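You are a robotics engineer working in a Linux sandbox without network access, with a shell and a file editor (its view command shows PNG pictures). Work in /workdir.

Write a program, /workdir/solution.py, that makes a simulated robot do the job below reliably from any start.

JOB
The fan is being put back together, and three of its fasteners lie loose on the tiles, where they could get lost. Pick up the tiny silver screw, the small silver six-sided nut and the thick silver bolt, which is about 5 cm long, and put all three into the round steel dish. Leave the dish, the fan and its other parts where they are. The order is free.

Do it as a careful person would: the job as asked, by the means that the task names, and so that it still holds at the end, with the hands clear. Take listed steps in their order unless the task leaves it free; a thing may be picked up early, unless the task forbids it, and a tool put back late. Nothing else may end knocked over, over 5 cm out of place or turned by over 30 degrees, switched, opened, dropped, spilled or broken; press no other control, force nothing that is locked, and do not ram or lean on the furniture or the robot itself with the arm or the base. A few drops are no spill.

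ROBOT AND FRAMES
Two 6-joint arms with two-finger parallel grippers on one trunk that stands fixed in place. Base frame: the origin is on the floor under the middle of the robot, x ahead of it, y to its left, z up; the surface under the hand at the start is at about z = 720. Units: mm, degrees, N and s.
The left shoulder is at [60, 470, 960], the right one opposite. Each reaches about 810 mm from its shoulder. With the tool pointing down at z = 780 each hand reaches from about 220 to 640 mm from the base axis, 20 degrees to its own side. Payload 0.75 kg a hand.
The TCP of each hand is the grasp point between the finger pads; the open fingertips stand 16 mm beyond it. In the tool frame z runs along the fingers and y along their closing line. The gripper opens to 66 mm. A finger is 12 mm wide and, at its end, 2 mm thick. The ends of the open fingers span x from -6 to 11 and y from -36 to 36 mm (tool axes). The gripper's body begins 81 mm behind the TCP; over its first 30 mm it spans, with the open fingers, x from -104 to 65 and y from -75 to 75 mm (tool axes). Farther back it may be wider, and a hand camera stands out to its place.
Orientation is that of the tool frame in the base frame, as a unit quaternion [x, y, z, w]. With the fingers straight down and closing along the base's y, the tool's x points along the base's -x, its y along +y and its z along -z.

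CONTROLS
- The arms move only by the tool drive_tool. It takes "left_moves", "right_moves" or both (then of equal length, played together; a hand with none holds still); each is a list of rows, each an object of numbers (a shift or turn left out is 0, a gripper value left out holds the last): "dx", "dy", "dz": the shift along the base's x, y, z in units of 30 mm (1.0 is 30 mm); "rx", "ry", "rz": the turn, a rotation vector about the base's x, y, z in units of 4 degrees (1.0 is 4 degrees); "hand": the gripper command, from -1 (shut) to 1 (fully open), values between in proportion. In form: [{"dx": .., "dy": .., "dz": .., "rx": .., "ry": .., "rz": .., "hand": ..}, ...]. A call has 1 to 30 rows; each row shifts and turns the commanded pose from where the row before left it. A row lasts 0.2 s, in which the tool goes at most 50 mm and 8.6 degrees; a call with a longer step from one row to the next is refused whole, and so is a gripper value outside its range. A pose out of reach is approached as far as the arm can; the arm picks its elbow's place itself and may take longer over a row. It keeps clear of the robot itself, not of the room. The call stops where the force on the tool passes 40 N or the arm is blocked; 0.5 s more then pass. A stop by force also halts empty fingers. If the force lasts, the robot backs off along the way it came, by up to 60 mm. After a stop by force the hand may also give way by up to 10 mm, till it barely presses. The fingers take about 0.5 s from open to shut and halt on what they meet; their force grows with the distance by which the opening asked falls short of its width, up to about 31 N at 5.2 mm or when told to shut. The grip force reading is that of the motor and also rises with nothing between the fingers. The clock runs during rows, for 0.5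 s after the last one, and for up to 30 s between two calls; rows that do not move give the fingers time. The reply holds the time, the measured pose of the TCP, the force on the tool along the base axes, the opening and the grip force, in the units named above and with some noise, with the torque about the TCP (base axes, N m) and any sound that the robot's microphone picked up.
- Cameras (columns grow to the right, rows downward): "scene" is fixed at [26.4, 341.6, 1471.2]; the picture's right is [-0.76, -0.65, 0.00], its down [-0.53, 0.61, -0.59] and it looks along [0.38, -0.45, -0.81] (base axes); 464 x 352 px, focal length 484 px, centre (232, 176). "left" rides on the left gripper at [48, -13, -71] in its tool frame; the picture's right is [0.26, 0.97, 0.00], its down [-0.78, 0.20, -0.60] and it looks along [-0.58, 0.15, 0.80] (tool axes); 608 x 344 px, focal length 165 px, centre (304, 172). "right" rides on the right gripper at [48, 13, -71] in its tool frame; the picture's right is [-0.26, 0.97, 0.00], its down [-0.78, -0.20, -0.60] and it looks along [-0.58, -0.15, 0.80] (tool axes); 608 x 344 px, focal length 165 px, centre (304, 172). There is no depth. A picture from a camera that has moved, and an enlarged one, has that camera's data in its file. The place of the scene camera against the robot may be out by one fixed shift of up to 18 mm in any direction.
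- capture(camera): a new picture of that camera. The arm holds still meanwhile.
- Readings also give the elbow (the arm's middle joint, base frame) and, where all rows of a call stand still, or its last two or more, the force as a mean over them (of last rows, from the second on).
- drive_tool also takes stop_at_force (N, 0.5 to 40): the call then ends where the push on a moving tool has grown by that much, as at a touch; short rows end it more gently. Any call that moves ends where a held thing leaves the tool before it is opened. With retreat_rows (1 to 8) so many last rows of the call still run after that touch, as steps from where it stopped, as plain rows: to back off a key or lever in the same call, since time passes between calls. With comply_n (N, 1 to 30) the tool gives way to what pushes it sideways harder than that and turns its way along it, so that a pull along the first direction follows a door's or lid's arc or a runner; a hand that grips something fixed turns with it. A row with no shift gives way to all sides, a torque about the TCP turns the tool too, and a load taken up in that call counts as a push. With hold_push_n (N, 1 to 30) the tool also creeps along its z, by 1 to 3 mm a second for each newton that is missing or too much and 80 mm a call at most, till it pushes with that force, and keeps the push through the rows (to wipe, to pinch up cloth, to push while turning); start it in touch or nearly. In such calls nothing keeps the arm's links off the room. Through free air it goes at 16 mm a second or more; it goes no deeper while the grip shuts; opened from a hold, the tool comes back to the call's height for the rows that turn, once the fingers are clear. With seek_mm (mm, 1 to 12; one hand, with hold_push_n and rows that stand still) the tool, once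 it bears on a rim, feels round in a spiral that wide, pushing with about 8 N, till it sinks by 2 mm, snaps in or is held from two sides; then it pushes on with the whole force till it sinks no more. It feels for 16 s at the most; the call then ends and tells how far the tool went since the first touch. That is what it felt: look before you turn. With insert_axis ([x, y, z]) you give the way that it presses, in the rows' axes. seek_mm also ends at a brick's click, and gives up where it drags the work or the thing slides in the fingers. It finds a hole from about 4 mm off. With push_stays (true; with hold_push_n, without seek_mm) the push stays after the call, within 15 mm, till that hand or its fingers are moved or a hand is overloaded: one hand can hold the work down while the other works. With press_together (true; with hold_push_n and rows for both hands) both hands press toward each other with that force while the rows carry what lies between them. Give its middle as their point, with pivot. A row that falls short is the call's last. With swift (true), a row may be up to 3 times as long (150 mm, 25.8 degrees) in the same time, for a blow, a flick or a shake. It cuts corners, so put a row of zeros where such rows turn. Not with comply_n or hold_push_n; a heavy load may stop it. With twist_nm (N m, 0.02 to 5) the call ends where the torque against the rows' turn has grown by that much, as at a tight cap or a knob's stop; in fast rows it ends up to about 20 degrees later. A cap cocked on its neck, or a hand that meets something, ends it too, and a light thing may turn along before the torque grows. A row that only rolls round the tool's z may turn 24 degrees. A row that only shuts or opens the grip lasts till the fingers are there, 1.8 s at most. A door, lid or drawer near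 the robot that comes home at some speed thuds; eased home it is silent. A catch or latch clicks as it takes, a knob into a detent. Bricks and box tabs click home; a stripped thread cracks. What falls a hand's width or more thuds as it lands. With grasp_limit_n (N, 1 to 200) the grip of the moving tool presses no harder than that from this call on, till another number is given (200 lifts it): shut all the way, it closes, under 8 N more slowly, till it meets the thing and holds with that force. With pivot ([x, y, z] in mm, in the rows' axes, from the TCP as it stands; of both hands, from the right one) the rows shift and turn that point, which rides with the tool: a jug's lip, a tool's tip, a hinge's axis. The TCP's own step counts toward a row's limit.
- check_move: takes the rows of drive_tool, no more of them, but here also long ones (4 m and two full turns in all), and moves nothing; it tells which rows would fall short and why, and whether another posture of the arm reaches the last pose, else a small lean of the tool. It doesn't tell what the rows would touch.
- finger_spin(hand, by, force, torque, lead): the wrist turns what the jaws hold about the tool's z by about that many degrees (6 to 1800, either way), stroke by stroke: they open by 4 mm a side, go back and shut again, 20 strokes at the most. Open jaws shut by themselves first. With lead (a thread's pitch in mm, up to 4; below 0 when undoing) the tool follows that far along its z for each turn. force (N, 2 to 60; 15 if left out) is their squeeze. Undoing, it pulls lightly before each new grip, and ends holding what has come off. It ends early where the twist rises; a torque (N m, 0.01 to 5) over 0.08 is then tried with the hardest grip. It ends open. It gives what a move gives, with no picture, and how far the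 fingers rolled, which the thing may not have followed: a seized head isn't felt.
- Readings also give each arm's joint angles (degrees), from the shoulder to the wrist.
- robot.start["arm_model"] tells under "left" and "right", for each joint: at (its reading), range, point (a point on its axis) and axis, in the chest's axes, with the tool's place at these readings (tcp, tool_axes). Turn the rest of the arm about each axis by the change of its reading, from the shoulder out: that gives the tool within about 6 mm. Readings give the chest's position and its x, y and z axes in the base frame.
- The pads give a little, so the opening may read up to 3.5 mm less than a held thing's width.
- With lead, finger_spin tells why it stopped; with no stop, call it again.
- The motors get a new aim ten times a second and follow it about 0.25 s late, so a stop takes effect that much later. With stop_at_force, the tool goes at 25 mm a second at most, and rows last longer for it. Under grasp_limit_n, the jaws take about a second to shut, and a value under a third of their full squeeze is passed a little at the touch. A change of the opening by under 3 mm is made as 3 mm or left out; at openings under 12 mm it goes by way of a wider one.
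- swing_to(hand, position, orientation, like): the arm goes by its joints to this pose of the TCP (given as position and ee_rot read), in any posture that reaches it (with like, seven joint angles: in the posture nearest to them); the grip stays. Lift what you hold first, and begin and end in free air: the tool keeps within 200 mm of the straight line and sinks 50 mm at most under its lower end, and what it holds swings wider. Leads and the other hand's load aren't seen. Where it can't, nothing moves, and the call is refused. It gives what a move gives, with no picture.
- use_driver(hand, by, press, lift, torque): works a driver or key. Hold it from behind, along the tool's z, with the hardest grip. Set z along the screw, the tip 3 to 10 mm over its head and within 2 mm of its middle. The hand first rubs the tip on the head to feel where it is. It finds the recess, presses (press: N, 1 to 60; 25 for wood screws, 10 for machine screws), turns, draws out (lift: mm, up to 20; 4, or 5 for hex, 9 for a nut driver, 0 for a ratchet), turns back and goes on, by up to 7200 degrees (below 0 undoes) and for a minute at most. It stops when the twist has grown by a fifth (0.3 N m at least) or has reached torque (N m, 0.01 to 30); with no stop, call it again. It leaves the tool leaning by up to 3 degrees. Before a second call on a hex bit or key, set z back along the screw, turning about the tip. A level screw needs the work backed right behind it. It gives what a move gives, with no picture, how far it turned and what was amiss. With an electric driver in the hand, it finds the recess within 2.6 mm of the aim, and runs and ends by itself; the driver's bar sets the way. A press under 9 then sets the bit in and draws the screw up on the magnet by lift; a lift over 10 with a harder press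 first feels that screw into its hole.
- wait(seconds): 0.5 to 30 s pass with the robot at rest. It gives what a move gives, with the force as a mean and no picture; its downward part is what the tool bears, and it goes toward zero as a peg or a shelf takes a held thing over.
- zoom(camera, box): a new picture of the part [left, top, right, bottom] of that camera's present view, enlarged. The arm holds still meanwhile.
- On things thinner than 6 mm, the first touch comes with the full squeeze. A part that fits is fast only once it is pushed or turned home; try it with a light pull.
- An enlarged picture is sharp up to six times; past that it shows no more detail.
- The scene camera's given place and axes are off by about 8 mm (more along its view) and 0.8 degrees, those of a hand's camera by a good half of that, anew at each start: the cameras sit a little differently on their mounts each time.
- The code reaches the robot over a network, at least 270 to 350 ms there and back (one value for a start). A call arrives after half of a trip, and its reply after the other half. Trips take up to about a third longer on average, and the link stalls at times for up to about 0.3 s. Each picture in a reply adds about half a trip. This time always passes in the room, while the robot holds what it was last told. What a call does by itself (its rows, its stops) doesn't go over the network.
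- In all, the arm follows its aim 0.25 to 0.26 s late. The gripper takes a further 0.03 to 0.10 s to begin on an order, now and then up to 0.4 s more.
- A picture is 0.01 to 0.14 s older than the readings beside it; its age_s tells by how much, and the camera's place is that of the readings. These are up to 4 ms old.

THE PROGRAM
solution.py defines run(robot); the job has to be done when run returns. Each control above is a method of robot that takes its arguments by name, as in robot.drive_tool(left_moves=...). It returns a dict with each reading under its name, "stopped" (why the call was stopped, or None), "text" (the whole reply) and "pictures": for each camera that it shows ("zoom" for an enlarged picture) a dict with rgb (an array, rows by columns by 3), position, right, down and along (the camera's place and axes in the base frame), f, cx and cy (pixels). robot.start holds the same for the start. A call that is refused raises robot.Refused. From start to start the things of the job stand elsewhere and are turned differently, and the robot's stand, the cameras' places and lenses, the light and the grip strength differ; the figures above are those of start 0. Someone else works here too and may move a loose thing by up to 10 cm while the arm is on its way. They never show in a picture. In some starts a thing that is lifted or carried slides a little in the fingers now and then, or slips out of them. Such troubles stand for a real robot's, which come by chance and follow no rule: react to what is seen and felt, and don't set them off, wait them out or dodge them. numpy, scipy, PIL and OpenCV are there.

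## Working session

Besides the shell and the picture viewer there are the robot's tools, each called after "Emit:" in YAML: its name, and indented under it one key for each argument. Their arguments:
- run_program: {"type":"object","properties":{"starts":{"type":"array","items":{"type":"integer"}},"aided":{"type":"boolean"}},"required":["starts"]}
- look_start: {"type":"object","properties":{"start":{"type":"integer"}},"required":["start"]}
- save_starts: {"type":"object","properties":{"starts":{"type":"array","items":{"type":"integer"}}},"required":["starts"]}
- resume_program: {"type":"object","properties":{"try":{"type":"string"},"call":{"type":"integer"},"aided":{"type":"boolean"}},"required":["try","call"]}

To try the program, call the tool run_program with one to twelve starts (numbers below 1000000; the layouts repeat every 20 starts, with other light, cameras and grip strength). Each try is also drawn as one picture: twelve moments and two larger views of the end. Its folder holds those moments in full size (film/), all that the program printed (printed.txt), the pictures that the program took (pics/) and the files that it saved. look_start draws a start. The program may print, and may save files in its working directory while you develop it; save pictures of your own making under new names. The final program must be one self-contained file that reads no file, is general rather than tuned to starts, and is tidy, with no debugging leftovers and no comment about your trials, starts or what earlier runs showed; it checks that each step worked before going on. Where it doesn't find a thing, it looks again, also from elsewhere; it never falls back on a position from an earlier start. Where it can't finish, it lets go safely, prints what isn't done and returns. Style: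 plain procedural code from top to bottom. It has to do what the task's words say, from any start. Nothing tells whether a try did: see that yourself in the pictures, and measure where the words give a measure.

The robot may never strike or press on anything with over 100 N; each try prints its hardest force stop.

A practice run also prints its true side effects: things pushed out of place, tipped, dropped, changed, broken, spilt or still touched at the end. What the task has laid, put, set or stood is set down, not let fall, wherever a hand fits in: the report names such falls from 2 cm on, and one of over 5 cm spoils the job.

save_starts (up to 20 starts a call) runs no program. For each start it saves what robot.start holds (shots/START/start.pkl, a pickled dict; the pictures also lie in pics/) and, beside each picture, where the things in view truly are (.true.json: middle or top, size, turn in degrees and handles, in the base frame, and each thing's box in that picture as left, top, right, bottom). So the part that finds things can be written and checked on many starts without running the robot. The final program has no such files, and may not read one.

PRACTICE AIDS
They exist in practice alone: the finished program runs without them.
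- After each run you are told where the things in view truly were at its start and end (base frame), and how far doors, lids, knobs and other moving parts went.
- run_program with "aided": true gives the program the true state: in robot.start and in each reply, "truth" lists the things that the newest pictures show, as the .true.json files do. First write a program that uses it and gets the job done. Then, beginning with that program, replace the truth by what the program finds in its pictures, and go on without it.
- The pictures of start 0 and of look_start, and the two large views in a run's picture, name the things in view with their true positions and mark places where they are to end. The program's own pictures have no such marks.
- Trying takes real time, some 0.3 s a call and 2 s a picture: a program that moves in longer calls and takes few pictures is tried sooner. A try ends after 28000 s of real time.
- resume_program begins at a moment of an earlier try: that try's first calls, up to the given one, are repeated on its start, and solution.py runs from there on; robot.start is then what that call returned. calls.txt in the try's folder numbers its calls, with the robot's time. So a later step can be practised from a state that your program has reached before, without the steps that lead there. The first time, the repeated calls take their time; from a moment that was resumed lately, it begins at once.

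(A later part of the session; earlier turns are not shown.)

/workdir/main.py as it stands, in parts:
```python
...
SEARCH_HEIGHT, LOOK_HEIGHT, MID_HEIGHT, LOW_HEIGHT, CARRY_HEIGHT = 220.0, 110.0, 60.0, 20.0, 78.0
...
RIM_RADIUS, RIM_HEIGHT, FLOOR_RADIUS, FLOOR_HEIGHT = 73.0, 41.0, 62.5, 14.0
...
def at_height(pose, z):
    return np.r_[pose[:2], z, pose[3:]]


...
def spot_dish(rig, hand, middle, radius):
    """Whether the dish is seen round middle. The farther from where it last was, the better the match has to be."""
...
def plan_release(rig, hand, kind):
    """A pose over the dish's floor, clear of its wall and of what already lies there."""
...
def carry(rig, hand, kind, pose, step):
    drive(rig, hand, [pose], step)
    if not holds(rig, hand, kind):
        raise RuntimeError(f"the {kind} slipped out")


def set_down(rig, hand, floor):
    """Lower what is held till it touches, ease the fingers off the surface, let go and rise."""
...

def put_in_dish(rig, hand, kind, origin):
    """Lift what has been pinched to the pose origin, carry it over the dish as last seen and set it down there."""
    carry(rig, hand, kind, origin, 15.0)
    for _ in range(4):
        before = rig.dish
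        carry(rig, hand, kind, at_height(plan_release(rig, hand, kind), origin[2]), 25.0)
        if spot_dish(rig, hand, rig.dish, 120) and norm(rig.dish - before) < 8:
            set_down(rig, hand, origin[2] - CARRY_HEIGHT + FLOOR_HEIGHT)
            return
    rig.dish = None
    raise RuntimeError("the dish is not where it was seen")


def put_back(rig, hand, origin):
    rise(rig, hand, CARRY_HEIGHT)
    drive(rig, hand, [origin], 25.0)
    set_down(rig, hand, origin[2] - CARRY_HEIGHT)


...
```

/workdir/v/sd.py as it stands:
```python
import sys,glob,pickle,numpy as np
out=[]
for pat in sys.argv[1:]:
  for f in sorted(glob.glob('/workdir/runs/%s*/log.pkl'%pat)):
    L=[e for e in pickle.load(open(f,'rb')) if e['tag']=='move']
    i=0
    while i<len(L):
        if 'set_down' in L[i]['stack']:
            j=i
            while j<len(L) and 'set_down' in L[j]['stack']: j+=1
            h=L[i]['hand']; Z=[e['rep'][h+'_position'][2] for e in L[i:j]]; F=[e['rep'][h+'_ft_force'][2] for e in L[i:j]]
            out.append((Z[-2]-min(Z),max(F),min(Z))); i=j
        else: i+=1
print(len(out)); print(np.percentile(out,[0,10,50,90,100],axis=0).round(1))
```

Emit:
run_program:
  starts: [213,217,233,237,253,257,226,236,222,239]
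  aided: true

```text
start 213: the program ran to its end; ended at 280 s after 201 calls; force stops 0; side effects: none; picture: runs/020_start213/film.png
truly, at the start (base frame, mm): steel parts dish middle [314.0, 15.0, 741.0], turned -148.0 degrees; pivot nut middle [314.0, 265.0, 723.0], turned -73.0 degrees; pivot bolt middle [363.0, -150.0, 725.0], turned -90.0 degrees; speed knob middle [576.0, 50.0, 737.0], turned -50.0 degrees; front guard middle [793.0, 129.0, 930.0], turned 18.0 degrees; cross-head screwdriver middle [725.0, -144.0, 733.0], turned 93.0 degrees
truly, at the end (base frame, mm): plate screw middle [291.0, 21.0, 737.0], turned -86.0 degrees; steel parts dish middle [314.0, 15.0, 741.0], turned -148.0 degrees; pivot nut middle [337.0, 28.0, 737.0], turned -52.0 degrees; pivot bolt middle [311.0, -21.0, 739.0], turned -92.0 degrees
truly, parts that move: fan rotor turns from 0 (shut) to 360 (open) degrees: 0 at the start, 0 to 0 on the way, 0 at the end
The nut is in the dish.
The screw is in the dish.
The bolt is in the dish.

start 217: the program ran to its end; ended at 319 s after 228 calls; force stops 0; side effects: none; picture: runs/020_start217/film.png
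truly, at the start (base frame, mm): steel parts dish middle [306.0, -20.0, 741.0], turned -52.0 degrees; pivot nut middle [316.0, 278.0, 723.0], turned -4.0 degrees; pivot bolt middle [363.0, -150.0, 725.0], turned -90.0 degrees; front guard middle [793.0, 129.0, 930.0], turned 18.0 degrees; speed knob middle [576.0, 50.0, 737.0], turned -50.0 degrees
truly, at the end (base frame, mm): plate screw middle [286.0, -23.0, 737.0], turned -85.0 degrees; steel parts dish middle [306.0, -20.0, 741.0], turned -52.0 degrees; pivot nut middle [326.0, -1.0, 737.0], turned 0.0 degrees; pivot bolt middle [313.0, -62.0, 740.0], turned -95.0 degrees
truly, parts that move: fan rotor turns from 0 (shut) to 360 (open) degrees: 0 at the start, 0 to 0 on the way, 0 at the end
The nut is in the dish.
The screw is in the dish.
The bolt is in the dish.

start 233: the program ran to its end; ended at 282 s after 219 calls; force stops 0; side effects: none; picture: runs/020_start233/film.png
truly, at the start (base frame, mm): steel parts dish middle [314.0, 15.0, 741.0], turned -148.0 degrees; pivot nut middle [314.0, 265.0, 723.0], turned -73.0 degrees; pivot bolt middle [363.0, -150.0, 725.0], turned -90.0 degrees; speed knob middle [576.0, 50.0, 737.0], turned -50.0 degrees; cross-head screwdriver middle [725.0, -144.0, 733.0], turned 93.0 degrees
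truly, at the end (base frame, mm): plate screw middle [285.0, 25.0, 737.0], turned -79.0 degrees; steel parts dish middle [314.0, 15.0, 741.0], turned -148.0 degrees; pivot nut middle [341.0, 30.0, 737.0], turned -54.0 degrees; pivot bolt middle [314.0, -20.0, 739.0], turned -91.0 degrees
truly, parts that move: fan rotor turns from 0 (shut) to 360 (open) degrees: 0 at the start, 0 to 0 on the way, 0 at the end
The nut is in the dish.
The screw is in the dish.
The bolt is in the dish.

start 237: the program ran to its end; ended at 307 s after 226 calls; force stops 0; side effects: none; picture: runs/020_start237/film.png
truly, at the start (base frame, mm): steel parts dish middle [306.0, -20.0, 741.0], turned -52.0 degrees; pivot nut middle [316.0, 278.0, 723.0], turned -4.0 degrees; pivot bolt middle [363.0, -150.0, 725.0], turned -90.0 degrees; speed knob middle [576.0, 50.0, 737.0], turned -50.0 degrees; front guard middle [793.0, 129.0, 930.0], turned 18.0 degrees; cross-head screwdriver middle [725.0, -144.0, 733.0], turned 93.0 degrees; swing cord toggle middle [661.0, -200.0, 725.0], turned -98.0 degrees
truly, at the end (base frame, mm): plate screw middle [286.0, -17.0, 737.0], turned -106.0 degrees; steel parts dish middle [306.0, -20.0, 741.0], turned -52.0 degrees; pivot nut middle [329.0, -18.0, 737.0], turned 0.0 degrees; pivot bolt middle [306.0, -3.0, 740.0], turned -101.0 degrees
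truly, parts that move: fan rotor turns from 0 (shut) to 360 (open) degrees: 0 at the start, 0 to 0 on the way, 0 at the end
The nut is in the dish.
The screw is in the dish.
The bolt is in the dish.

start 253: the program ran to its end; ended at 278 s after 203 calls; force stops 0; side effects: none; picture: runs/020_start253/film.png
truly, at the start (base frame, mm): steel parts dish middle [314.0, 15.0, 741.0], turned -148.0 degrees; pivot nut middle [314.0, 265.0, 723.0], turned -73.0 degrees; pivot bolt middle [363.0, -150.0, 725.0], turned -90.0 degrees; speed knob middle [576.0, 50.0, 737.0], turned -50.0 degrees; front guard middle [793.0, 129.0, 930.0], turned 18.0 degrees
truly, at the end (base frame, mm): plate screw middle [286.0, 26.0, 737.0], turned -78.0 degrees; steel parts dish middle [314.0, 15.0, 741.0], turned -148.0 degrees; pivot nut middle [344.0, 30.0, 737.0], turned -53.0 degrees; pivot bolt middle [310.0, -22.0, 739.0], turned -92.0 degrees
truly, parts that move: fan rotor turns from 0 (shut) to 360 (open) degrees: 0 at the start, 0 to 0 on the way, 0 at the end
The nut is in the dish.
The screw is in the dish.
The bolt is in the dish.

start 257: the program ran to its end; ended at 332 s after 245 calls; force stops 0; side effects: none; picture: runs/020_start257/film.png
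truly, at the start (base frame, mm): steel parts dish middle [306.0, -20.0, 741.0], turned -52.0 degrees; pivot nut middle [316.0, 278.0, 723.0], turned -4.0 degrees; pivot bolt middle [363.0, -150.0, 725.0], turned -90.0 degrees; speed knob middle [576.0, 50.0, 737.0], turned -50.0 degrees; cross-head screwdriver middle [725.0, -144.0, 733.0], turned 93.0 degrees
truly, at the end (base frame, mm): plate screw middle [295.0, -42.0, 737.0], turned -49.0 degrees; steel parts dish middle [306.0, -20.0, 741.0], turned -52.0 degrees; pivot nut middle [329.0, -7.0, 737.0], turned 0.0 degrees; pivot bolt middle [291.0, -22.0, 740.0], turned 66.0 degrees
truly, parts that move: fan rotor turns from 0 (shut) to 360 (open) degrees: 0 at the start, 0 to 0 on the way, 0 at the end
The nut is in the dish.
The screw is in the dish.
The bolt is in the dish.

start 226: the program ran to its end; ended at 302 s after 230 calls; force stops 0; side effects: none; picture: runs/020_start226/film.png
truly, at the start (base frame, mm): steel parts dish middle [353.0, -27.0, 741.0], turned 158.0 degrees; pivot nut middle [395.0, 371.0, 723.0], turned -30.0 degrees; pivot bolt middle [363.0, -150.0, 725.0], turned -90.0 degrees; speed knob middle [576.0, 50.0, 737.0], turned -50.0 degrees; cross-head screwdriver middle [725.0, -144.0, 733.0], turned 93.0 degrees
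truly, at the end (base frame, mm): plate screw middle [365.0, 0.0, 737.0], turned -79.0 degrees; steel parts dish middle [353.0, -27.0, 741.0], turned 158.0 degrees; pivot nut middle [323.0, -10.0, 737.0], turned 2.0 degrees; pivot bolt middle [357.0, -54.0, 740.0], turned -89.0 degrees
truly, parts that move: fan rotor turns from 0 (shut) to 360 (open) degrees: 0 at the start, 0 to 0 on the way, 0 at the end
The nut is in the dish.
The screw is in the dish.
The bolt is in the dish.

start 236: the program ran to its end; ended at 533 s after 394 calls; force stops 0; side effects: none; picture: runs/020_start236/film.png
truly, at the start (base frame, mm): steel parts dish middle [374.0, 3.0, 741.0], turned 96.0 degrees; pivot nut middle [563.0, 190.0, 723.0], turned -141.0 degrees; pivot bolt middle [413.0, -200.0, 725.0], turned -90.0 degrees
truly, at the end (base frame, mm): plate screw middle [396.0, 32.0, 737.0], turned -94.0 degrees; steel parts dish middle [374.0, 3.0, 741.0], turned 96.0 degrees; pivot nut middle [347.0, 19.0, 737.0], turned -58.0 degrees; pivot bolt middle [380.0, -27.0, 739.0], turned -92.0 degrees
truly, parts that move: fan rotor turns from 0 (shut) to 360 (open) degrees: 0 at the start, 0 to 0 on the way, 0 at the end
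the screw is not where it was seen
the screw is not where it was seen
The nut is in the dish.
The screw is in the dish.
The bolt is in the dish.

start 222: the program ran to its end; ended at 338 s after 250 calls; force stops 0; side effects: none; picture: runs/020_start222/film.png
truly, at the start (base frame, mm): steel parts dish middle [310.0, -10.0, 741.0], turned -108.0 degrees; pivot nut middle [529.0, 360.0, 723.0], turned 6.0 degrees; pivot bolt middle [363.0, -150.0, 725.0], turned -90.0 degrees; speed knob middle [576.0, 50.0, 737.0], turned -50.0 degrees; front guard middle [793.0, 129.0, 930.0], turned 18.0 degrees; cross-head screwdriver middle [725.0, -144.0, 733.0], turned 93.0 degrees; fan rotor middle [815.0, 128.0, 899.0], turned to 0.0 degrees (shut 0.0, open 360.0)
truly, at the end (base frame, mm): plate screw middle [293.0, -27.0, 737.0], turned 116.0 degrees; steel parts dish middle [310.0, -10.0, 741.0], turned -108.0 degrees; pivot nut middle [327.0, 5.0, 737.0], turned -1.0 degrees; pivot bolt middle [280.0, -7.0, 739.0], turned -109.0 degrees
truly, parts that move: fan rotor turns from 0 (shut) to 360 (open) degrees: 0 at the start, 0 to 0 on the way, 0 at the end
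The nut is in the dish.
The screw is in the dish.
The bolt is in the dish.

start 239: the program ran to its end; ended at 643 s after 482 calls; force stops 0; side effects: none; picture: runs/020_start239/film.png
truly, at the start (base frame, mm): plate screw middle [405.0, 210.0, 722.0], turned -90.0 degrees; steel parts dish middle [330.0, 65.0, 741.0], turned 17.0 degrees; pivot nut middle [480.0, 322.0, 723.0], turned 168.0 degrees; pivot bolt middle [363.0, -100.0, 725.0], turned -90.0 degrees; speed knob middle [576.0, 100.0, 737.0], turned -50.0 degrees; cross-head screwdriver middle [725.0, -94.0, 733.0], turned 93.0 degrees; mains cord middle [700.0, -130.0, 731.0]
truly, at the end (base frame, mm): steel parts dish middle [330.0, 65.0, 741.0], turned 17.0 degrees; pivot nut middle [353.0, 70.0, 737.0], turned 177.0 degrees; pivot bolt middle [315.0, 33.0, 739.0], turned -24.0 degrees; speed knob middle [576.0, 100.0, 737.0], turned -50.0 degrees
truly, parts that move: fan rotor turns from 0 (shut) to 360 (open) degrees: 0 at the start, 0 to 0 on the way, 0 at the end
the dish is not where it was seen
the dish is not where it was seen
the dish is not where it was seen
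The nut is in the dish.
The screw is in the dish.
The bolt is in the dish.
```

```bash
cd /workdir && python3 v/pf.py 020 | tail -12; python3 v/sd.py 020; grep -v "z aim\|set_gap\|find_specks\|-> {}" runs/020_start239/trace.txt | grep -n "dish\|PRINT\|truth\|> pinch\|> search" | cut -c1-220 | head -120
```

```text
1.7 020_start257 209 right [ 367.8 -152.8] free 5.2 max 18.9 end 6.9 rise 0.0 shift [ 0.7 -0.7  0. ] F [ -8.9 -10.    5.2] gap 6.2 False
2.0 020_start222 216 right [ 364.9 -152.8] free 5.6 max 15.7 end 7.6 rise 0.0 shift [ 1.1 -1.2 -0.3] F [2.5 0.5 6.1] gap 6.3 False
2.0 020_start253 174 right [ 367.6 -138.2] free 5.1 max 16.5 end 7.1 rise 0.0 shift [ 0.6 -0.3 -0.1] F [-0.9 -3.   7.8] gap 6.2 False
2.2 020_start217 121 left [403.6 157.5] free 6.0 max 18.9 end 8.2 rise 0.0 shift [0.1 1.  0. ] F [-5.3  6.5  5.5] gap 5.5 False
2.2 020_start239 140 left [403.6 208.7] free 6.8 max 16.0 end 9.1 rise 0.0 shift [ 0.8 -0.7  0.4] F [-9.2  6.9  5.2] gap 5.6 False
1.6 020_start233 189 right [ 366.6 -140.3] free 5.6 max 16.6 end 7.2 rise 0.1 shift [ 0.7 -2.4 -0.1] F [-3.6 -6.8  9.1] gap 6.4 False
1.7 020_start257 209 right [ 367.8 -152.8] free 5.2 max 18.9 end 6.9 rise 0.0 shift [ 0.7 -0.7  0. ] F [ -8.9 -10.    5.2] gap 6.2 False
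2.0 020_start222 216 right [ 364.9 -152.8] free 5.6 max 15.7 end 7.6 rise 0.0 shift [ 1.1 -1.2 -0.3] F [2.5 0.5 6.1] gap 6.3 False
2.0 020_start253 174 right [ 367.6 -138.2] free 5.1 max 16.5 end 7.1 rise 0.0 shift [ 0.6 -0.3 -0.1] F [-0.9 -3.   7.8] gap 6.2 False
2.2 020_start217 121 left [403.6 157.5] free 6.0 max 18.9 end 8.2 rise 0.0 shift [0.1 1.  0. ] F [-5.3  6.5  5.5] gap 5.5 False
2.2 020_start239 140 left [403.6 208.7] free 6.8 max 16.0 end 9.1 rise 0.0 shift [ 0.8 -0.7  0.4] F [-9.2  6.9  5.2] gap 5.6 False
max [12.8 16.6 19.4 26.4]
33
[[0.000e+00 9.100e+00 7.380e+02]
 [2.000e-01 1.060e+01 7.470e+02]
 [7.000e-01 1.220e+01 7.495e+02]
 [1.600e+00 1.410e+01 7.541e+02]
 [3.700e+00 1.590e+01 7.592e+02]]
1:  0   0.0 truth {screw:[405. 210. 722.], dish:[330.  65. 741.], nut:[480. 322. 723.], bolt:[ 363. -100.  725.]}
17: 14  22.2 > search (nut)
19: 17  26.8   match_dish (pic, [300. 110.], 200) -> (0.85, [337.5  69.5])  
20: 17  26.8   spot_dish (left, [300. 110.], 200) -> True  
23: 23  35.5   match_dish (pic, [ 300. -110.], 200) -> (0.42, [321.   78.8])  
24: 23  35.5   spot_dish (right, [ 300. -110.], 200) -> True  
27: 28  43.0   match_dish (pic, [430. 110.], 200) -> (0.52, [343.1  62. ])  
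28: 28  43.0   spot_dish (left, [430. 110.], 200) -> True  
32: 38  55.9   match_dish (pic, [ 430. -110.], 200) -> (0.30, [546.9  45.9])  
33: 38  55.9   spot_dish (right, [ 430. -110.], 200) -> False  
35: 45  64.4   match_dish (pic, [300. 330.], 200) -> (0.25, [286.5 199.6])  
36: 45  64.4   spot_dish (left, [300. 330.], 200) -> False  
40: 51  70.7   match_dish (pic, [ 300. -330.], 200) -> (0.25, [ 403.4 -428.9])  
41: 51  70.7   spot_dish (right, [ 300. -330.], 200) -> False  
43: 58  78.2   match_dish (pic, [430. 330.], 200) -> (0.29, [560.4 196.6])  
44: 58  78.2   spot_dish (left, [430. 330.], 200) -> False  
52: 65  85.2   match_dish (pic, [343.1  62. ], 120) -> (0.11, [439.8 128.8])  
53: 65  85.2   spot_dish (left, [343.1  62. ], 120) -> False  
66: 71  96.9 > pinch (left, nut, [-8.6 15.   0. ])
72: 83 110.8 > put_in_dish (left, nut, [483.9 318.  797.7  -8.6  15.    0. ])
74: 86 117.0   match_dish (pic, [343.1  62. ], 120) -> (0.51, [333.3  62.8])  
75: 86 117.0   spot_dish (left, [343.1  62. ], 120) -> True  
77: 88 119.2   match_dish (pic, [333.3  62.8], 120) -> (0.49, [338.6  66.5])  
78: 88 119.2   spot_dish (left, [333.3  62.8], 120) -> True  
82:108 142.4 > look_into_dish (left, (nut))
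84:111 147.2   match_dish (pic, [338.6  66.5], 120) -> (0.81, [327.3  68.8])  
85:111 147.2   spot_dish (left, [338.6  66.5], 120) -> True  
90:119 147.2 look_into_dish  -> {nut:0.82@[25.9  3.1]/27}  [4.4s]
91:119 147.2 > search (screw)
97:123 160.5   match_dish (pic, [327.3  68.8], 120) -> (0.53, [346.1  66.5])  
98:123 160.5   spot_dish (left, [327.3  68.8], 120) -> True  
111:129 173.1 > pinch (left, screw, [-4.  0.  0.])
117:140 185.7 > put_in_dish (left, screw, [403.6 208.7 796.8  -4.    0.    0. ])
119:143 190.9   match_dish (pic, [346.1  66.5], 120) -> (0.71, [333.3  64.3])  
120:143 190.9   spot_dish (left, [346.1  66.5], 120) -> True  
122:145 193.1   match_dish (pic, [333.3  64.3], 120) -> (0.62, [329.6  65. ])  
123:145 193.1   spot_dish (left, [333.3  64.3], 120) -> True  
127:163 214.6 > look_into_dish (left, (nut, screw))
129:166 219.7   match_dish (pic, [329.6  65. ], 120) -> (0.80, [327.3  70.3])  
130:166 219.7   spot_dish (left, [329.6  65. ], 120) -> True  
137:176 219.7 look_into_dish  -> {nut:0.85@[25.7  1.9]/-27, screw:0.93@[-21.1   2.4]/174}  [6.1s]
138:176 219.7 > search (bolt)
144:181 238.7   match_dish (pic, [327.3  70.3], 120) -> (0.47, [329.6  90.5])  
145:181 238.7   spot_dish (right, [327.3  70.3], 120) -> True  
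158:187 250.7 > pinch (right, bolt, [0. 0. 0.])
169:210 278.1 > put_in_dish (right, bolt, [365.7 -87.2 800.1   0.    0.    0. ])
171:213 284.2   match_dish (pic, [329.6  90.5], 120) -> (0.66, [327.3  80.8])  
172:213 284.2   spot_dish (right, [329.6  90.5], 120) -> True  
174:215 286.3   match_dish (pic, [327.3  80.8], 120) -> (0.68, [322.1  71. ])  
175:215 286.3   spot_dish (right, [327.3  80.8], 120) -> True  
177:217 290.2   match_dish (pic, [322.1  71. ], 120) -> (0.59, [322.8  79.3])  
178:217 290.2   spot_dish (right, [322.1  71. ], 120) -> True  
180:219 294.0   match_dish (pic, [322.8  79.3], 120) -> (0.68, [322.1  71. ])  
181:219 294.0   spot_dish (right, [322.8  79.3], 120) -> True  
182:219 294.0   !! put_in_dish the dish is not where it was seen
183:219 294.0 PRINT the dish is not where it was seen
187:244 325.2 > search (bolt)
189:247 328.6   match_dish (pic, [ 300. -110.], 200) -> (0.41, [315.   78.8])  
190:247 328.6   spot_dish (right, [ 300. -110.], 200) -> False  
194:254 336.0   match_dish (pic, [ 430. -110.], 200) -> (0.31, [546.9  45.9])  
195:254 336.0   spot_dish (right, [ 430. -110.], 200) -> False  
197:262 346.4   match_dish (pic, [300. 110.], 200) -> (0.85, [337.5  69.5])  
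198:262 346.4   spot_dish (left, [300. 110.], 200) -> True  
204:269 355.6   match_dish (pic, [337.5  69.5], 120) -> (0.43, [333.7  91.3])  
205:269 355.6   spot_dish (right, [337.5  69.5], 120) -> True  
221:277 371.9 > pinch (right, bolt, [  0. -10.   0.])
227:289 385.9 > put_in_dish (right, bolt, [362.6 -90.3 800.1   0.  -10.    0. ])
229:292 392.0   match_dish (pic, [333.7  91.3], 120) -> (0.62, [325.5  80. ])  
230:292 392.0   spot_dish (right, [333.7  91.3], 120) -> True  
232:294 394.1   match_dish (pic, [325.5  80. ], 120) -> (0.68, [321.7  71.8])  
233:294 394.1   spot_dish (right, [325.5  80. ], 120) -> True  
235:296 397.8   match_dish (pic, [321.7  71.8], 120) -> (0.60, [322.5  80. ])  
236:296 397.8   spot_dish (right, [321.7  71.8], 120) -> True  
238:298 401.6   match_dish (pic, [322.5  80. ], 120) -> (0.67, [321.7  71.8])  
239:298 401.6   spot_dish (right, [322.5  80. ], 120) -> True  
240:298 401.6   !! put_in_dish the dish is not where it was seen
241:298 401.6 PRINT the dish is not where it was seen
245:322 432.0 > search (bolt)
247:325 435.6   match_dish (pic, [ 300. -110.], 200) -> (0.41, [322.5  77.3])  
248:325 435.6   spot_dish (right, [ 300. -110.], 200) -> False  
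251:331 442.0   match_dish (pic, [ 430. -110.], 200) -> (0.31, [551.4  42.9])  
252:331 442.0   spot_dish (right, [ 430. -110.], 200) -> False  
255:339 452.5   match_dish (pic, [300. 110.], 200) -> (0.85, [337.5  69.5])  
256:339 452.5   spot_dish (left, [300. 110.], 200) -> True  
262:345 460.7   match_dish (pic, [337.5  69.5], 120) -> (0.44, [329.2  89.8])  
263:345 460.7   spot_dish (right, [337.5  69.5], 120) -> True  
279:353 476.6 > pinch (right, bolt, [ 0. 10.  0.])
285:365 490.1 > put_in_dish (right, bolt, [358.5 -94.1 799.8   0.   10.    0. ])
287:368 495.7   match_dish (pic, [329.2  89.8], 120) -> (0.65, [327.  80.])  
288:368 495.7   spot_dish (right, [329.2  89.8], 120) -> True  
290:370 497.9   match_dish (pic, [327.  80.], 120) -> (0.69, [321.7  71.8])  
291:370 497.9   spot_dish (right, [327.  80.], 120) -> True  
293:372 501.6   match_dish (pic, [321.7  71.8], 120) -> (0.59, [322.5  80. ])  
294:372 501.6   spot_dish (right, [321.7  71.8], 120) -> True  
296:374 505.3   match_dish (pic, [322.5  80. ], 120) -> (0.68, [321.7  71.8])  
297:374 505.3   spot_dish (right, [322.5  80. ], 120) -> True  
298:374 505.3   !! put_in_dish the dish is not where it was seen
299:374 505.3 PRINT the dish is not where it was seen
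303:398 535.1 > search (bolt)
305:401 538.5   match_dish (pic, [ 300. -110.], 200) -> (0.40, [319.5  83.3])  
306:401 538.5   spot_dish (right, [ 300. -110.], 200) -> False  
309:406 543.3   match_dish (pic, [ 430. -110.], 200) -> (0.32, [546.9  44.4])  
310:406 543.3   spot_dish (right, [ 430. -110.], 200) -> False  
312:413 552.2   match_dish (pic, [300. 110.], 200) -> (0.85, [339.   69.5])  
313:413 552.2   spot_dish (left, [300. 110.], 200) -> True  
319:421 562.1   match_dish (pic, [339.   69.5], 120) -> (0.44, [329.2  91.3])  
320:421 562.1   spot_dish (right, [339.   69.5], 120) -> True  
336:429 577.8 > pinch (right, bolt, [2. 0. 0.])
342:441 591.3 > put_in_dish (right, bolt, [355.6 -95.2 800.    2.    0.    0. ])
344:444 597.1   match_dish (pic, [329.2  91.3], 120) -> (0.63, [325.5  78.5])  
345:444 597.1   spot_dish (right, [329.2  91.3], 120) -> True  
347:446 599.3   match_dish (pic, [325.5  78.5], 120) -> (0.68, [321.7  71.8])  
348:446 599.3   spot_dish (right, [325.5  78.5], 120) -> True  
352:470 626.7 > look_into_dish (right, (nut, screw, bolt))
354:473 630.2   match_dish (pic, [321.7  71.8], 120) -> (0.63, [328.5  84.5])  
355:473 630.2   spot_dish (right, [321.7  71.8], 120) -> True  
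362:481 630.2 look_into_dish  -> {nut:0.52@[21.3  1.8]/20, screw:0.98@[-26.5   4.4]/172, bolt:0.87@[-19.7 -34.6]/57}  [5.0s]
363:482 642.8 PRINT The nut is in the dish.
364:482 642.8 PRINT The screw is in the dish.
365:482 642.8 PRINT The bolt is in the dish.
```

View /workdir/runs/020_start239/film.png

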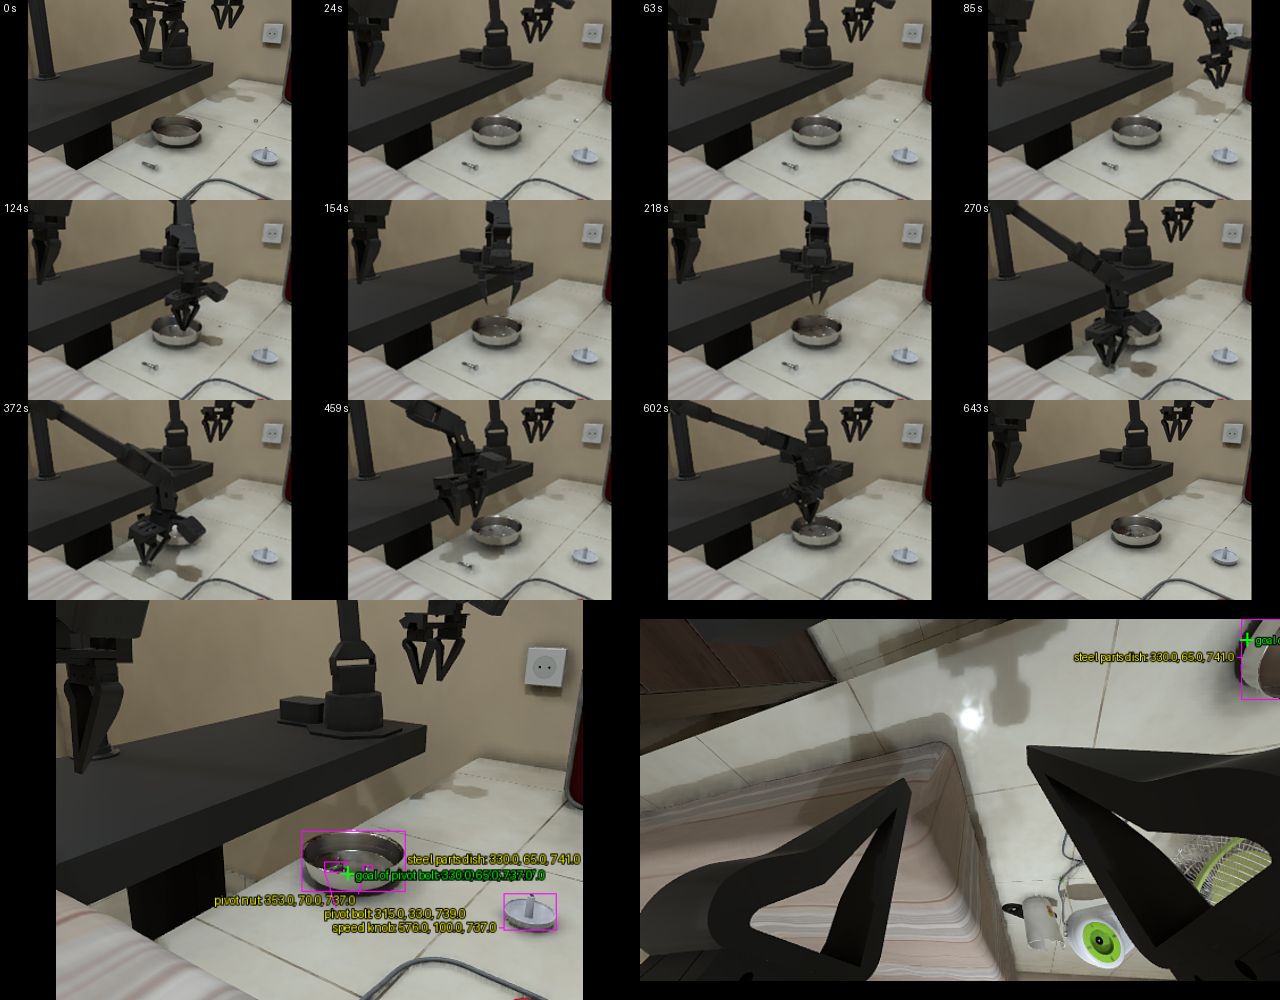

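```bash
cd /workdir && grep -v "z aim\|set_gap\|find_specks\|-> {}\|match_dish\|spot_dish\|approach\|miss " runs/020_start236/trace.txt | cut -c1-200 | sed -n 1,140p
```

```text
  0   0.0 truth {dish:[374.   3. 741.], nut:[563. 190. 723.], bolt:[ 413. -200.  725.]}
  0   0.0 > calibrate (left)
  1   0.0   fit_mount (pic) -> (0.69, [-9.   1.   3.5])  
  1   0.0 > calibrate (right)
  2   0.0   fit_mount (pic) -> (0.79, [-0.8  1.8  3.8])  
  2   0.0 > search (nut)
  4   6.1   travel (left, [315. 110. 940.   0.   0.   0.]) -> None  
 13  17.5   travel (right, [ 315. -110.  940.    0.    0.    0.]) -> None  
 20  27.6   travel (left, [400.3 110.  940.    0.   11.    0. ]) -> None  
 23  27.6   find_fasteners (pic, [452.8 129.2], 720.00, None, False) -> {screw:0.83@[457.  128.5]/180}  
 25  35.4   travel (right, [ 400.3 -110.   940.     0.    11.     0. ]) -> None  
 28  35.4   find_fasteners (pic, [ 437.8 -197.2], 720.00, None, False) -> {bolt:0.67@[ 417.5 -196.3]/-2}  
 31  43.4   travel (left, [315. 330. 940.   0.   0.   0.]) -> None  
 37  50.2   travel (right, [ 315. -330.  940.    0.    0.    0.]) -> None  
 40  50.2   find_fasteners (pic, [ 391.8 -194.8], 720.00, None, False) -> {bolt:0.88@[ 411.  -193.8]/2}  
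 43  50.2   find_fasteners (pic, [ 421.2 -238.8], 720.00, None, False) -> {bolt:0.65@[ 411.2 -193.5]/3}  
 46  60.3   travel (left, [400.3 330.  940.    0.   11.    0. ]) -> None  
 50  65.4   travel (right, [ 400.3 -330.   940.     0.    11.     0. ]) -> None  
 53  65.4   find_fasteners (pic, [ 428.8 -202.8], 720.00, None, False) -> {bolt:0.58@[ 415.1 -198.2]/9}  
 55  65.4   find_fasteners (pic, [ 395.8 -198.8], 720.00, None, False) -> {bolt:0.91@[ 410.5 -199.5]/2}  
 56  65.4   find_fasteners (pic, [ 545.8 -299.8], 720.00, None, False) -> {screw:0.84@[ 553.3 -315.3]/119}  
 57  65.4   find_fasteners (pic, [ 541.2 -282.2], 720.00, None, False) -> {screw:0.77@[ 553.7 -314.9]/302}  
 63  81.6   travel (left, [472.6 110.  940.    0.   24.    0. ]) -> None  
 67  81.6   find_fasteners (pic, [568.8 210.8], 720.00, None, False) -> {nut:0.59@[567.7 207.9]/7}  
 70  81.6   find_fasteners (pic, [579.8 166.2], 720.00, None, False) -> {nut:0.58@[567.9 208. ]/6}  
 71  81.6 search  -> True  [23.0s]
 71  81.6 > confirm (left, nut)
 71  81.6   plan_grasp (left, nut) -> [97.6 -5.   0. ]  
 72  94.8   travel (left, [567.7 207.9 830.   97.6  -5.    0. ]) -> None  
 74  96.3   find_fasteners (pic, [567.7 207.9], 720.00, None, False) -> {nut:0.76@[561.5 198. ]/11}  
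 75  96.3   plan_grasp (left, nut) -> [-78.8   5.    0. ]  
 75  96.3 confirm  -> [-78.8   5.    0. ]  
 75  96.3 > hover (left, nut, [-78.8   5.    0. ])
 78 106.9   find_fasteners (pic, [561.5 198. ], 720.00, nut, False) -> {nut:0.91@[561.3 198.2]/9}  
 80 110.7   find_fasteners (pic, [561.3 198.2], 720.00, nut, False) -> {nut:0.58@[561.3 196.2]/0}  
 82 114.8   find_fasteners (pic, [561.3 196.2], 720.00, nut, False) -> {nut:0.46@[562.2 194. ]/5}  
 84 119.1   find_fasteners (pic, [562.2 194. ], 720.00, nut, False) -> {nut:0.52@[562.2 193.8]/9}  
 84 119.1 > pinch (left, nut, [-78.8   5.    0. ])
 84 119.1   > touch_down (left, 720.00)
 94 131.1   touch_down  -> 719.17  
 95 131.1   find_fasteners (pic, [562.2 193.8], 719.17, nut, False) -> {nut:0.54@[563.  192.7]/10}  
 96 133.8 pinch  -> 719.17  
 96 133.8 > put_in_dish (left, nut, [567.1 189.5 797.2 -78.8   5.    0. ])
 97 136.3   plan_release (left, nut) -> [355.   18.4 734.    0.    0.    0. ]  
 99 140.0   > set_down (left, 733.17)
 99 140.0     > touch_down (left, 733.17)
113 156.7     touch_down  -> 735.28  
119 165.1 > look_into_dish (left, (nut))
120 168.6   travel (left, [369.6  18.9 830.  -55.5  15.    0. ]) -> None  
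124 170.9   find_fasteners (pic, [349.8  31.7], 734.00, None, False) -> {nut:0.61@[348.5  30.6]/-24}  
125 170.9   find_fasteners (pic, [379.3  75.2], 734.00, None, False) -> {nut:0.59@[348.3  30.8]/3}  
128 170.9 look_into_dish  -> {nut:0.61@[-21.6  11.7]/-24}  [3.3s]
128 170.9 > search (screw)
128 170.9 search  -> True  
128 170.9 > confirm (right, screw)
128 170.9   plan_grasp (right, screw) -> [-60.  10.   0.]  
130 184.8   travel (right, [ 553.3 -315.3  830.   -60.    10.     0. ]) -> None  
133 189.1   travel (right, [ 540.8 -293.7  830.   -60.    22.     0. ]) -> None  
134 189.1   !! confirm the screw is not where it was seen
134 189.1 PRINT the screw is not where it was seen
134 189.1 > search (screw)
135 193.2   travel (right, [ 472.6 -330.   940.     0.    24.     0. ]) -> None  
143 203.4   travel (right, [ 472.6 -110.   940.     0.    24.     0. ]) -> None  
155 218.0   travel (right, [ 400.3 -330.   940.     0.    11.     0. ]) -> None  
158 218.0   find_fasteners (pic, [ 428.8 -202.8], 720.00, None, False) -> {bolt:0.59@[ 414.2 -198.9]/9}  
160 218.0   find_fasteners (pic, [ 550.8 -281.2], 720.00, None, False) -> {screw:0.80@[ 553.  -315.5]/122}  
161 218.0   find_fasteners (pic, [ 403.8 -198.2], 720.00, None, False) -> {bolt:0.93@[ 410.6 -199.1]/3}  
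164 218.0   find_fasteners (pic, [ 544.8 -298.2], 720.00, None, False) -> {screw:0.81@[ 554.1 -315.8]/306}  
166 218.0 search  -> True  [15.2s]
166 218.0 > confirm (right, screw)
166 218.0   plan_grasp (right, screw) -> [-54.  10.   0.]  
167 232.3   travel (right, [ 554.1 -315.8  830.   -54.    10.     0. ]) -> None  
170 236.6   travel (right, [ 539.4 -295.6  830.   -54.    22.     0. ]) -> None  
171 236.6   !! confirm the screw is not where it was seen
171 236.6 PRINT the screw is not where it was seen
171 236.6 > search (screw)
172 240.7   travel (right, [ 472.6 -330.   940.     0.    24.     0. ]) -> None  
179 249.9   travel (right, [ 472.6 -110.   940.     0.    24.     0. ]) -> None  
191 264.2   travel (right, [ 400.3 -330.   940.     0.    11.     0. ]) -> None  
194 264.2   find_fasteners (pic, [ 428.8 -194.8], 720.00, None, False) -> {bolt:0.61@[ 412.9 -198.7]/9}  
197 264.2   find_fasteners (pic, [ 550.8 -282.8], 720.00, None, False) -> {screw:0.73@[ 553.1 -316.3]/119}  
202 276.8   travel (right, [ 400.3 -110.   940.     0.    11.     0. ]) -> None  
205 276.8   find_fasteners (pic, [ 436.2 -191.2], 720.00, None, False) -> {bolt:0.72@[ 420.  -196.2]/7}  
209 287.2   travel (left, [472.6 110.  940.    0.   24.    0. ]) -> None  
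217 297.3   travel (right, [ 315. -330.  940.    0.    0.    0.]) -> None  
220 297.3   find_fasteners (pic, [ 431.2 -191.2], 720.00, None, False) -> {bolt:0.84@[ 410.6 -193.5]/5}  
223 297.3   find_fasteners (pic, [ 420.2 -239.2], 720.00, None, False) -> {bolt:0.58@[ 410.8 -194. ]/4}  
226 297.3   find_fasteners (pic, [ 279.2 -219.8], 720.00, None, False) -> {screw:0.73@[ 254.7 -220.5]/257}  
228 310.1   travel (left, [400.3 110.  940.    0.   11.    0. ]) -> None  
231 310.1   find_fasteners (pic, [453.2 128.8], 720.00, None, False) -> {screw:0.79@[457.  128.4]/178}  
233 318.2   travel (right, [ 315. -110.  940.    0.    0.    0.]) -> None  
239 326.9   travel (left, [315. 110. 940.   0.   0.   0.]) -> None  
246 335.6   travel (left, [472.6 330.  940.    0.   24.    0. ]) -> None  
250 339.8   travel (left, [400.3 330.  940.    0.   11.    0. ]) -> None  
255 345.1   travel (left, [315. 330. 940.   0.   0.   0.]) -> None  
259 345.1 search  -> True  [32.7s]
259 345.1 > confirm (left, screw)
259 345.1   plan_grasp (left, screw) -> [-2.  0.  0.]  
260 351.4   travel (left, [457.  128.4 830.   -2.    0.    0. ]) -> None  
262 352.9   find_fasteners (pic, [457.  128.4], 720.00, None, False) -> {screw:1.00@[453.7 121.9]/184}  
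263 352.9   plan_grasp (left, screw) -> [4. 0. 0.]  
263 352.9 confirm  -> [4. 0. 0.]  
263 352.9 > hover (left, screw, [4. 0. 0.])
265 357.9   find_fasteners (pic, [453.7 121.9], 720.00, screw, False) -> {screw:0.99@[454.4 121.1]/180}  
267 362.0   find_fasteners (pic, [454.4 121.1], 720.00, screw, False) -> {screw:0.97@[454.2 118.4]/180}  
269 366.1   find_fasteners (pic, [454.2 118.4], 720.00, screw, False) -> {screw:0.72@[454.2 116.1]/174}  
269 366.1 > pinch (left, screw, [4. 0. 0.])
269 366.1   > touch_down (left, 720.00)
280 379.0   touch_down  -> 720.07  
281 379.0   find_fasteners (pic, [454.2 116.1], 720.07, screw, False) -> {screw:0.73@[454.4 115.4]/180}  
282 383.6   > touch_down (left, 720.00)
291 393.2   touch_down  -> 720.27  
292 393.2   find_fasteners (pic, [454.4 115.4], 720.27, screw, False) -> {screw:0.93@[455.8 114.7]/186}  
293 397.7   > touch_down (left, 720.00)
303 408.5   touch_down  -> 720.17  
304 408.5   find_fasteners (pic, [455.8 114.7], 720.17, screw, False) -> {screw:0.93@[455.6 114.5]/188}  
305 410.9 pinch  -> 720.17  [1.8s]
305 410.9 > put_in_dish (left, screw, [457.2 110.  798.2   4.    0.    0. ])
306 413.3   plan_release (left, screw) -> [401.2  30.8 734.    0.    0.    0. ]  
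308 415.5   > set_down (left, 734.17)
308 415.5     > touch_down (left, 734.17)
319 429.1     touch_down  -> 733.50  
325 437.2 > look_into_dish (left, (nut, screw))
326 440.6   travel (left, [370.8  19.3 830.  -55.4  15.    0. ]) -> None  
330 443.1   find_fasteners (pic, [392.4  43.1], 734.00, None, False) -> {nut:0.58@[348.7  30.8]/-15, screw:0.99@[395.7  43. ]/174}  
331 443.1   find_fasteners (pic, [350.9  33.1], 734.00, None, False) -> {nut:0.62@[348.5  30.9]/-25, screw:0.75@[394.5  43.3]/174}  
332 443.1   find_fasteners (pic, [380.9  75.1], 734.00, None, False) -> {nut:0.55@[348.6  30.7]/-26, screw:0.99@[396.2  42.8]/180}  
336 443.1   find_fasteners (pic, [433.4  24.6], 734.00, None, False) -> {screw:0.69@[398.   42.3]/18}  
337 443.1   find_fasteners (pic, [321.9  36.6], 734.00, None, False) -> {nut:0.59@[348.5  30.9]/-21}  
337 443.1 look_into_dish  -> {nut:0.62@[-22.7  11.6]/-25, screw:0.99@[25.  23.5]/180}  [4.8s]
337 443.1 > search (bolt)
337 443.1 search  -> True  
337 443.1 > confirm (right, bolt)
337 443.1   plan_grasp (right, bolt) -> [3.5 0.  0. ]  
339 458.7   travel (right, [ 410.6 -199.1  830.     3.5    0.     0. ]) -> None  
341 460.4   find_fasteners (pic, [ 410.6 -199.1], 720.00, None, False) -> {bolt:0.79@[ 415.2 -196.2]/2}  
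342 460.4   plan_grasp (right, bolt) -> [2. 0. 0.]  
342 460.4 confirm  -> [2. 0. 0.]  
342 460.4 > hover (right, bolt, [2. 0. 0.])
344 464.8   find_fasteners (pic, [ 415.2 -196.2], 720.00, bolt, False) -> {bolt:0.76@[ 414.5 -196.4]/2}  
```

```bash
cd /workdir && python3 - <<'E'
s=open('main.py').read()
old=s[s.index('def put_in_dish('):s.index('def put_back(')]
new='''def put_in_dish(rig, hand, kind, origin):
    """Lift what has been pinched to the pose origin, carry it over the dish as last seen and set it down there."""
    carry(rig, hand, kind, origin, 15.0)
    pose = plan_release(rig, hand, kind)
    for _ in range(4):
        before = rig.dish
        carry(rig, hand, kind, at_height(pose, origin[2]), 25.0)
        if spot_dish(rig, hand, rig.dish, 120) and norm(rig.dish - before) < 8:
            set_down(rig, hand, origin[2] - CARRY_HEIGHT + FLOOR_HEIGHT)
            return
        shift = rig.dish - before
        pose = plan_release(rig, hand, kind) if norm(shift) > 20 else pose + np.r_[shift, 0, 0, 0, 0]
    rig.dish = None
    raise RuntimeError("the dish is not where it was seen")


'''
s=s.replace(old,new)
open('main.py','w').write(s)
E
```

```text
(no output)
```

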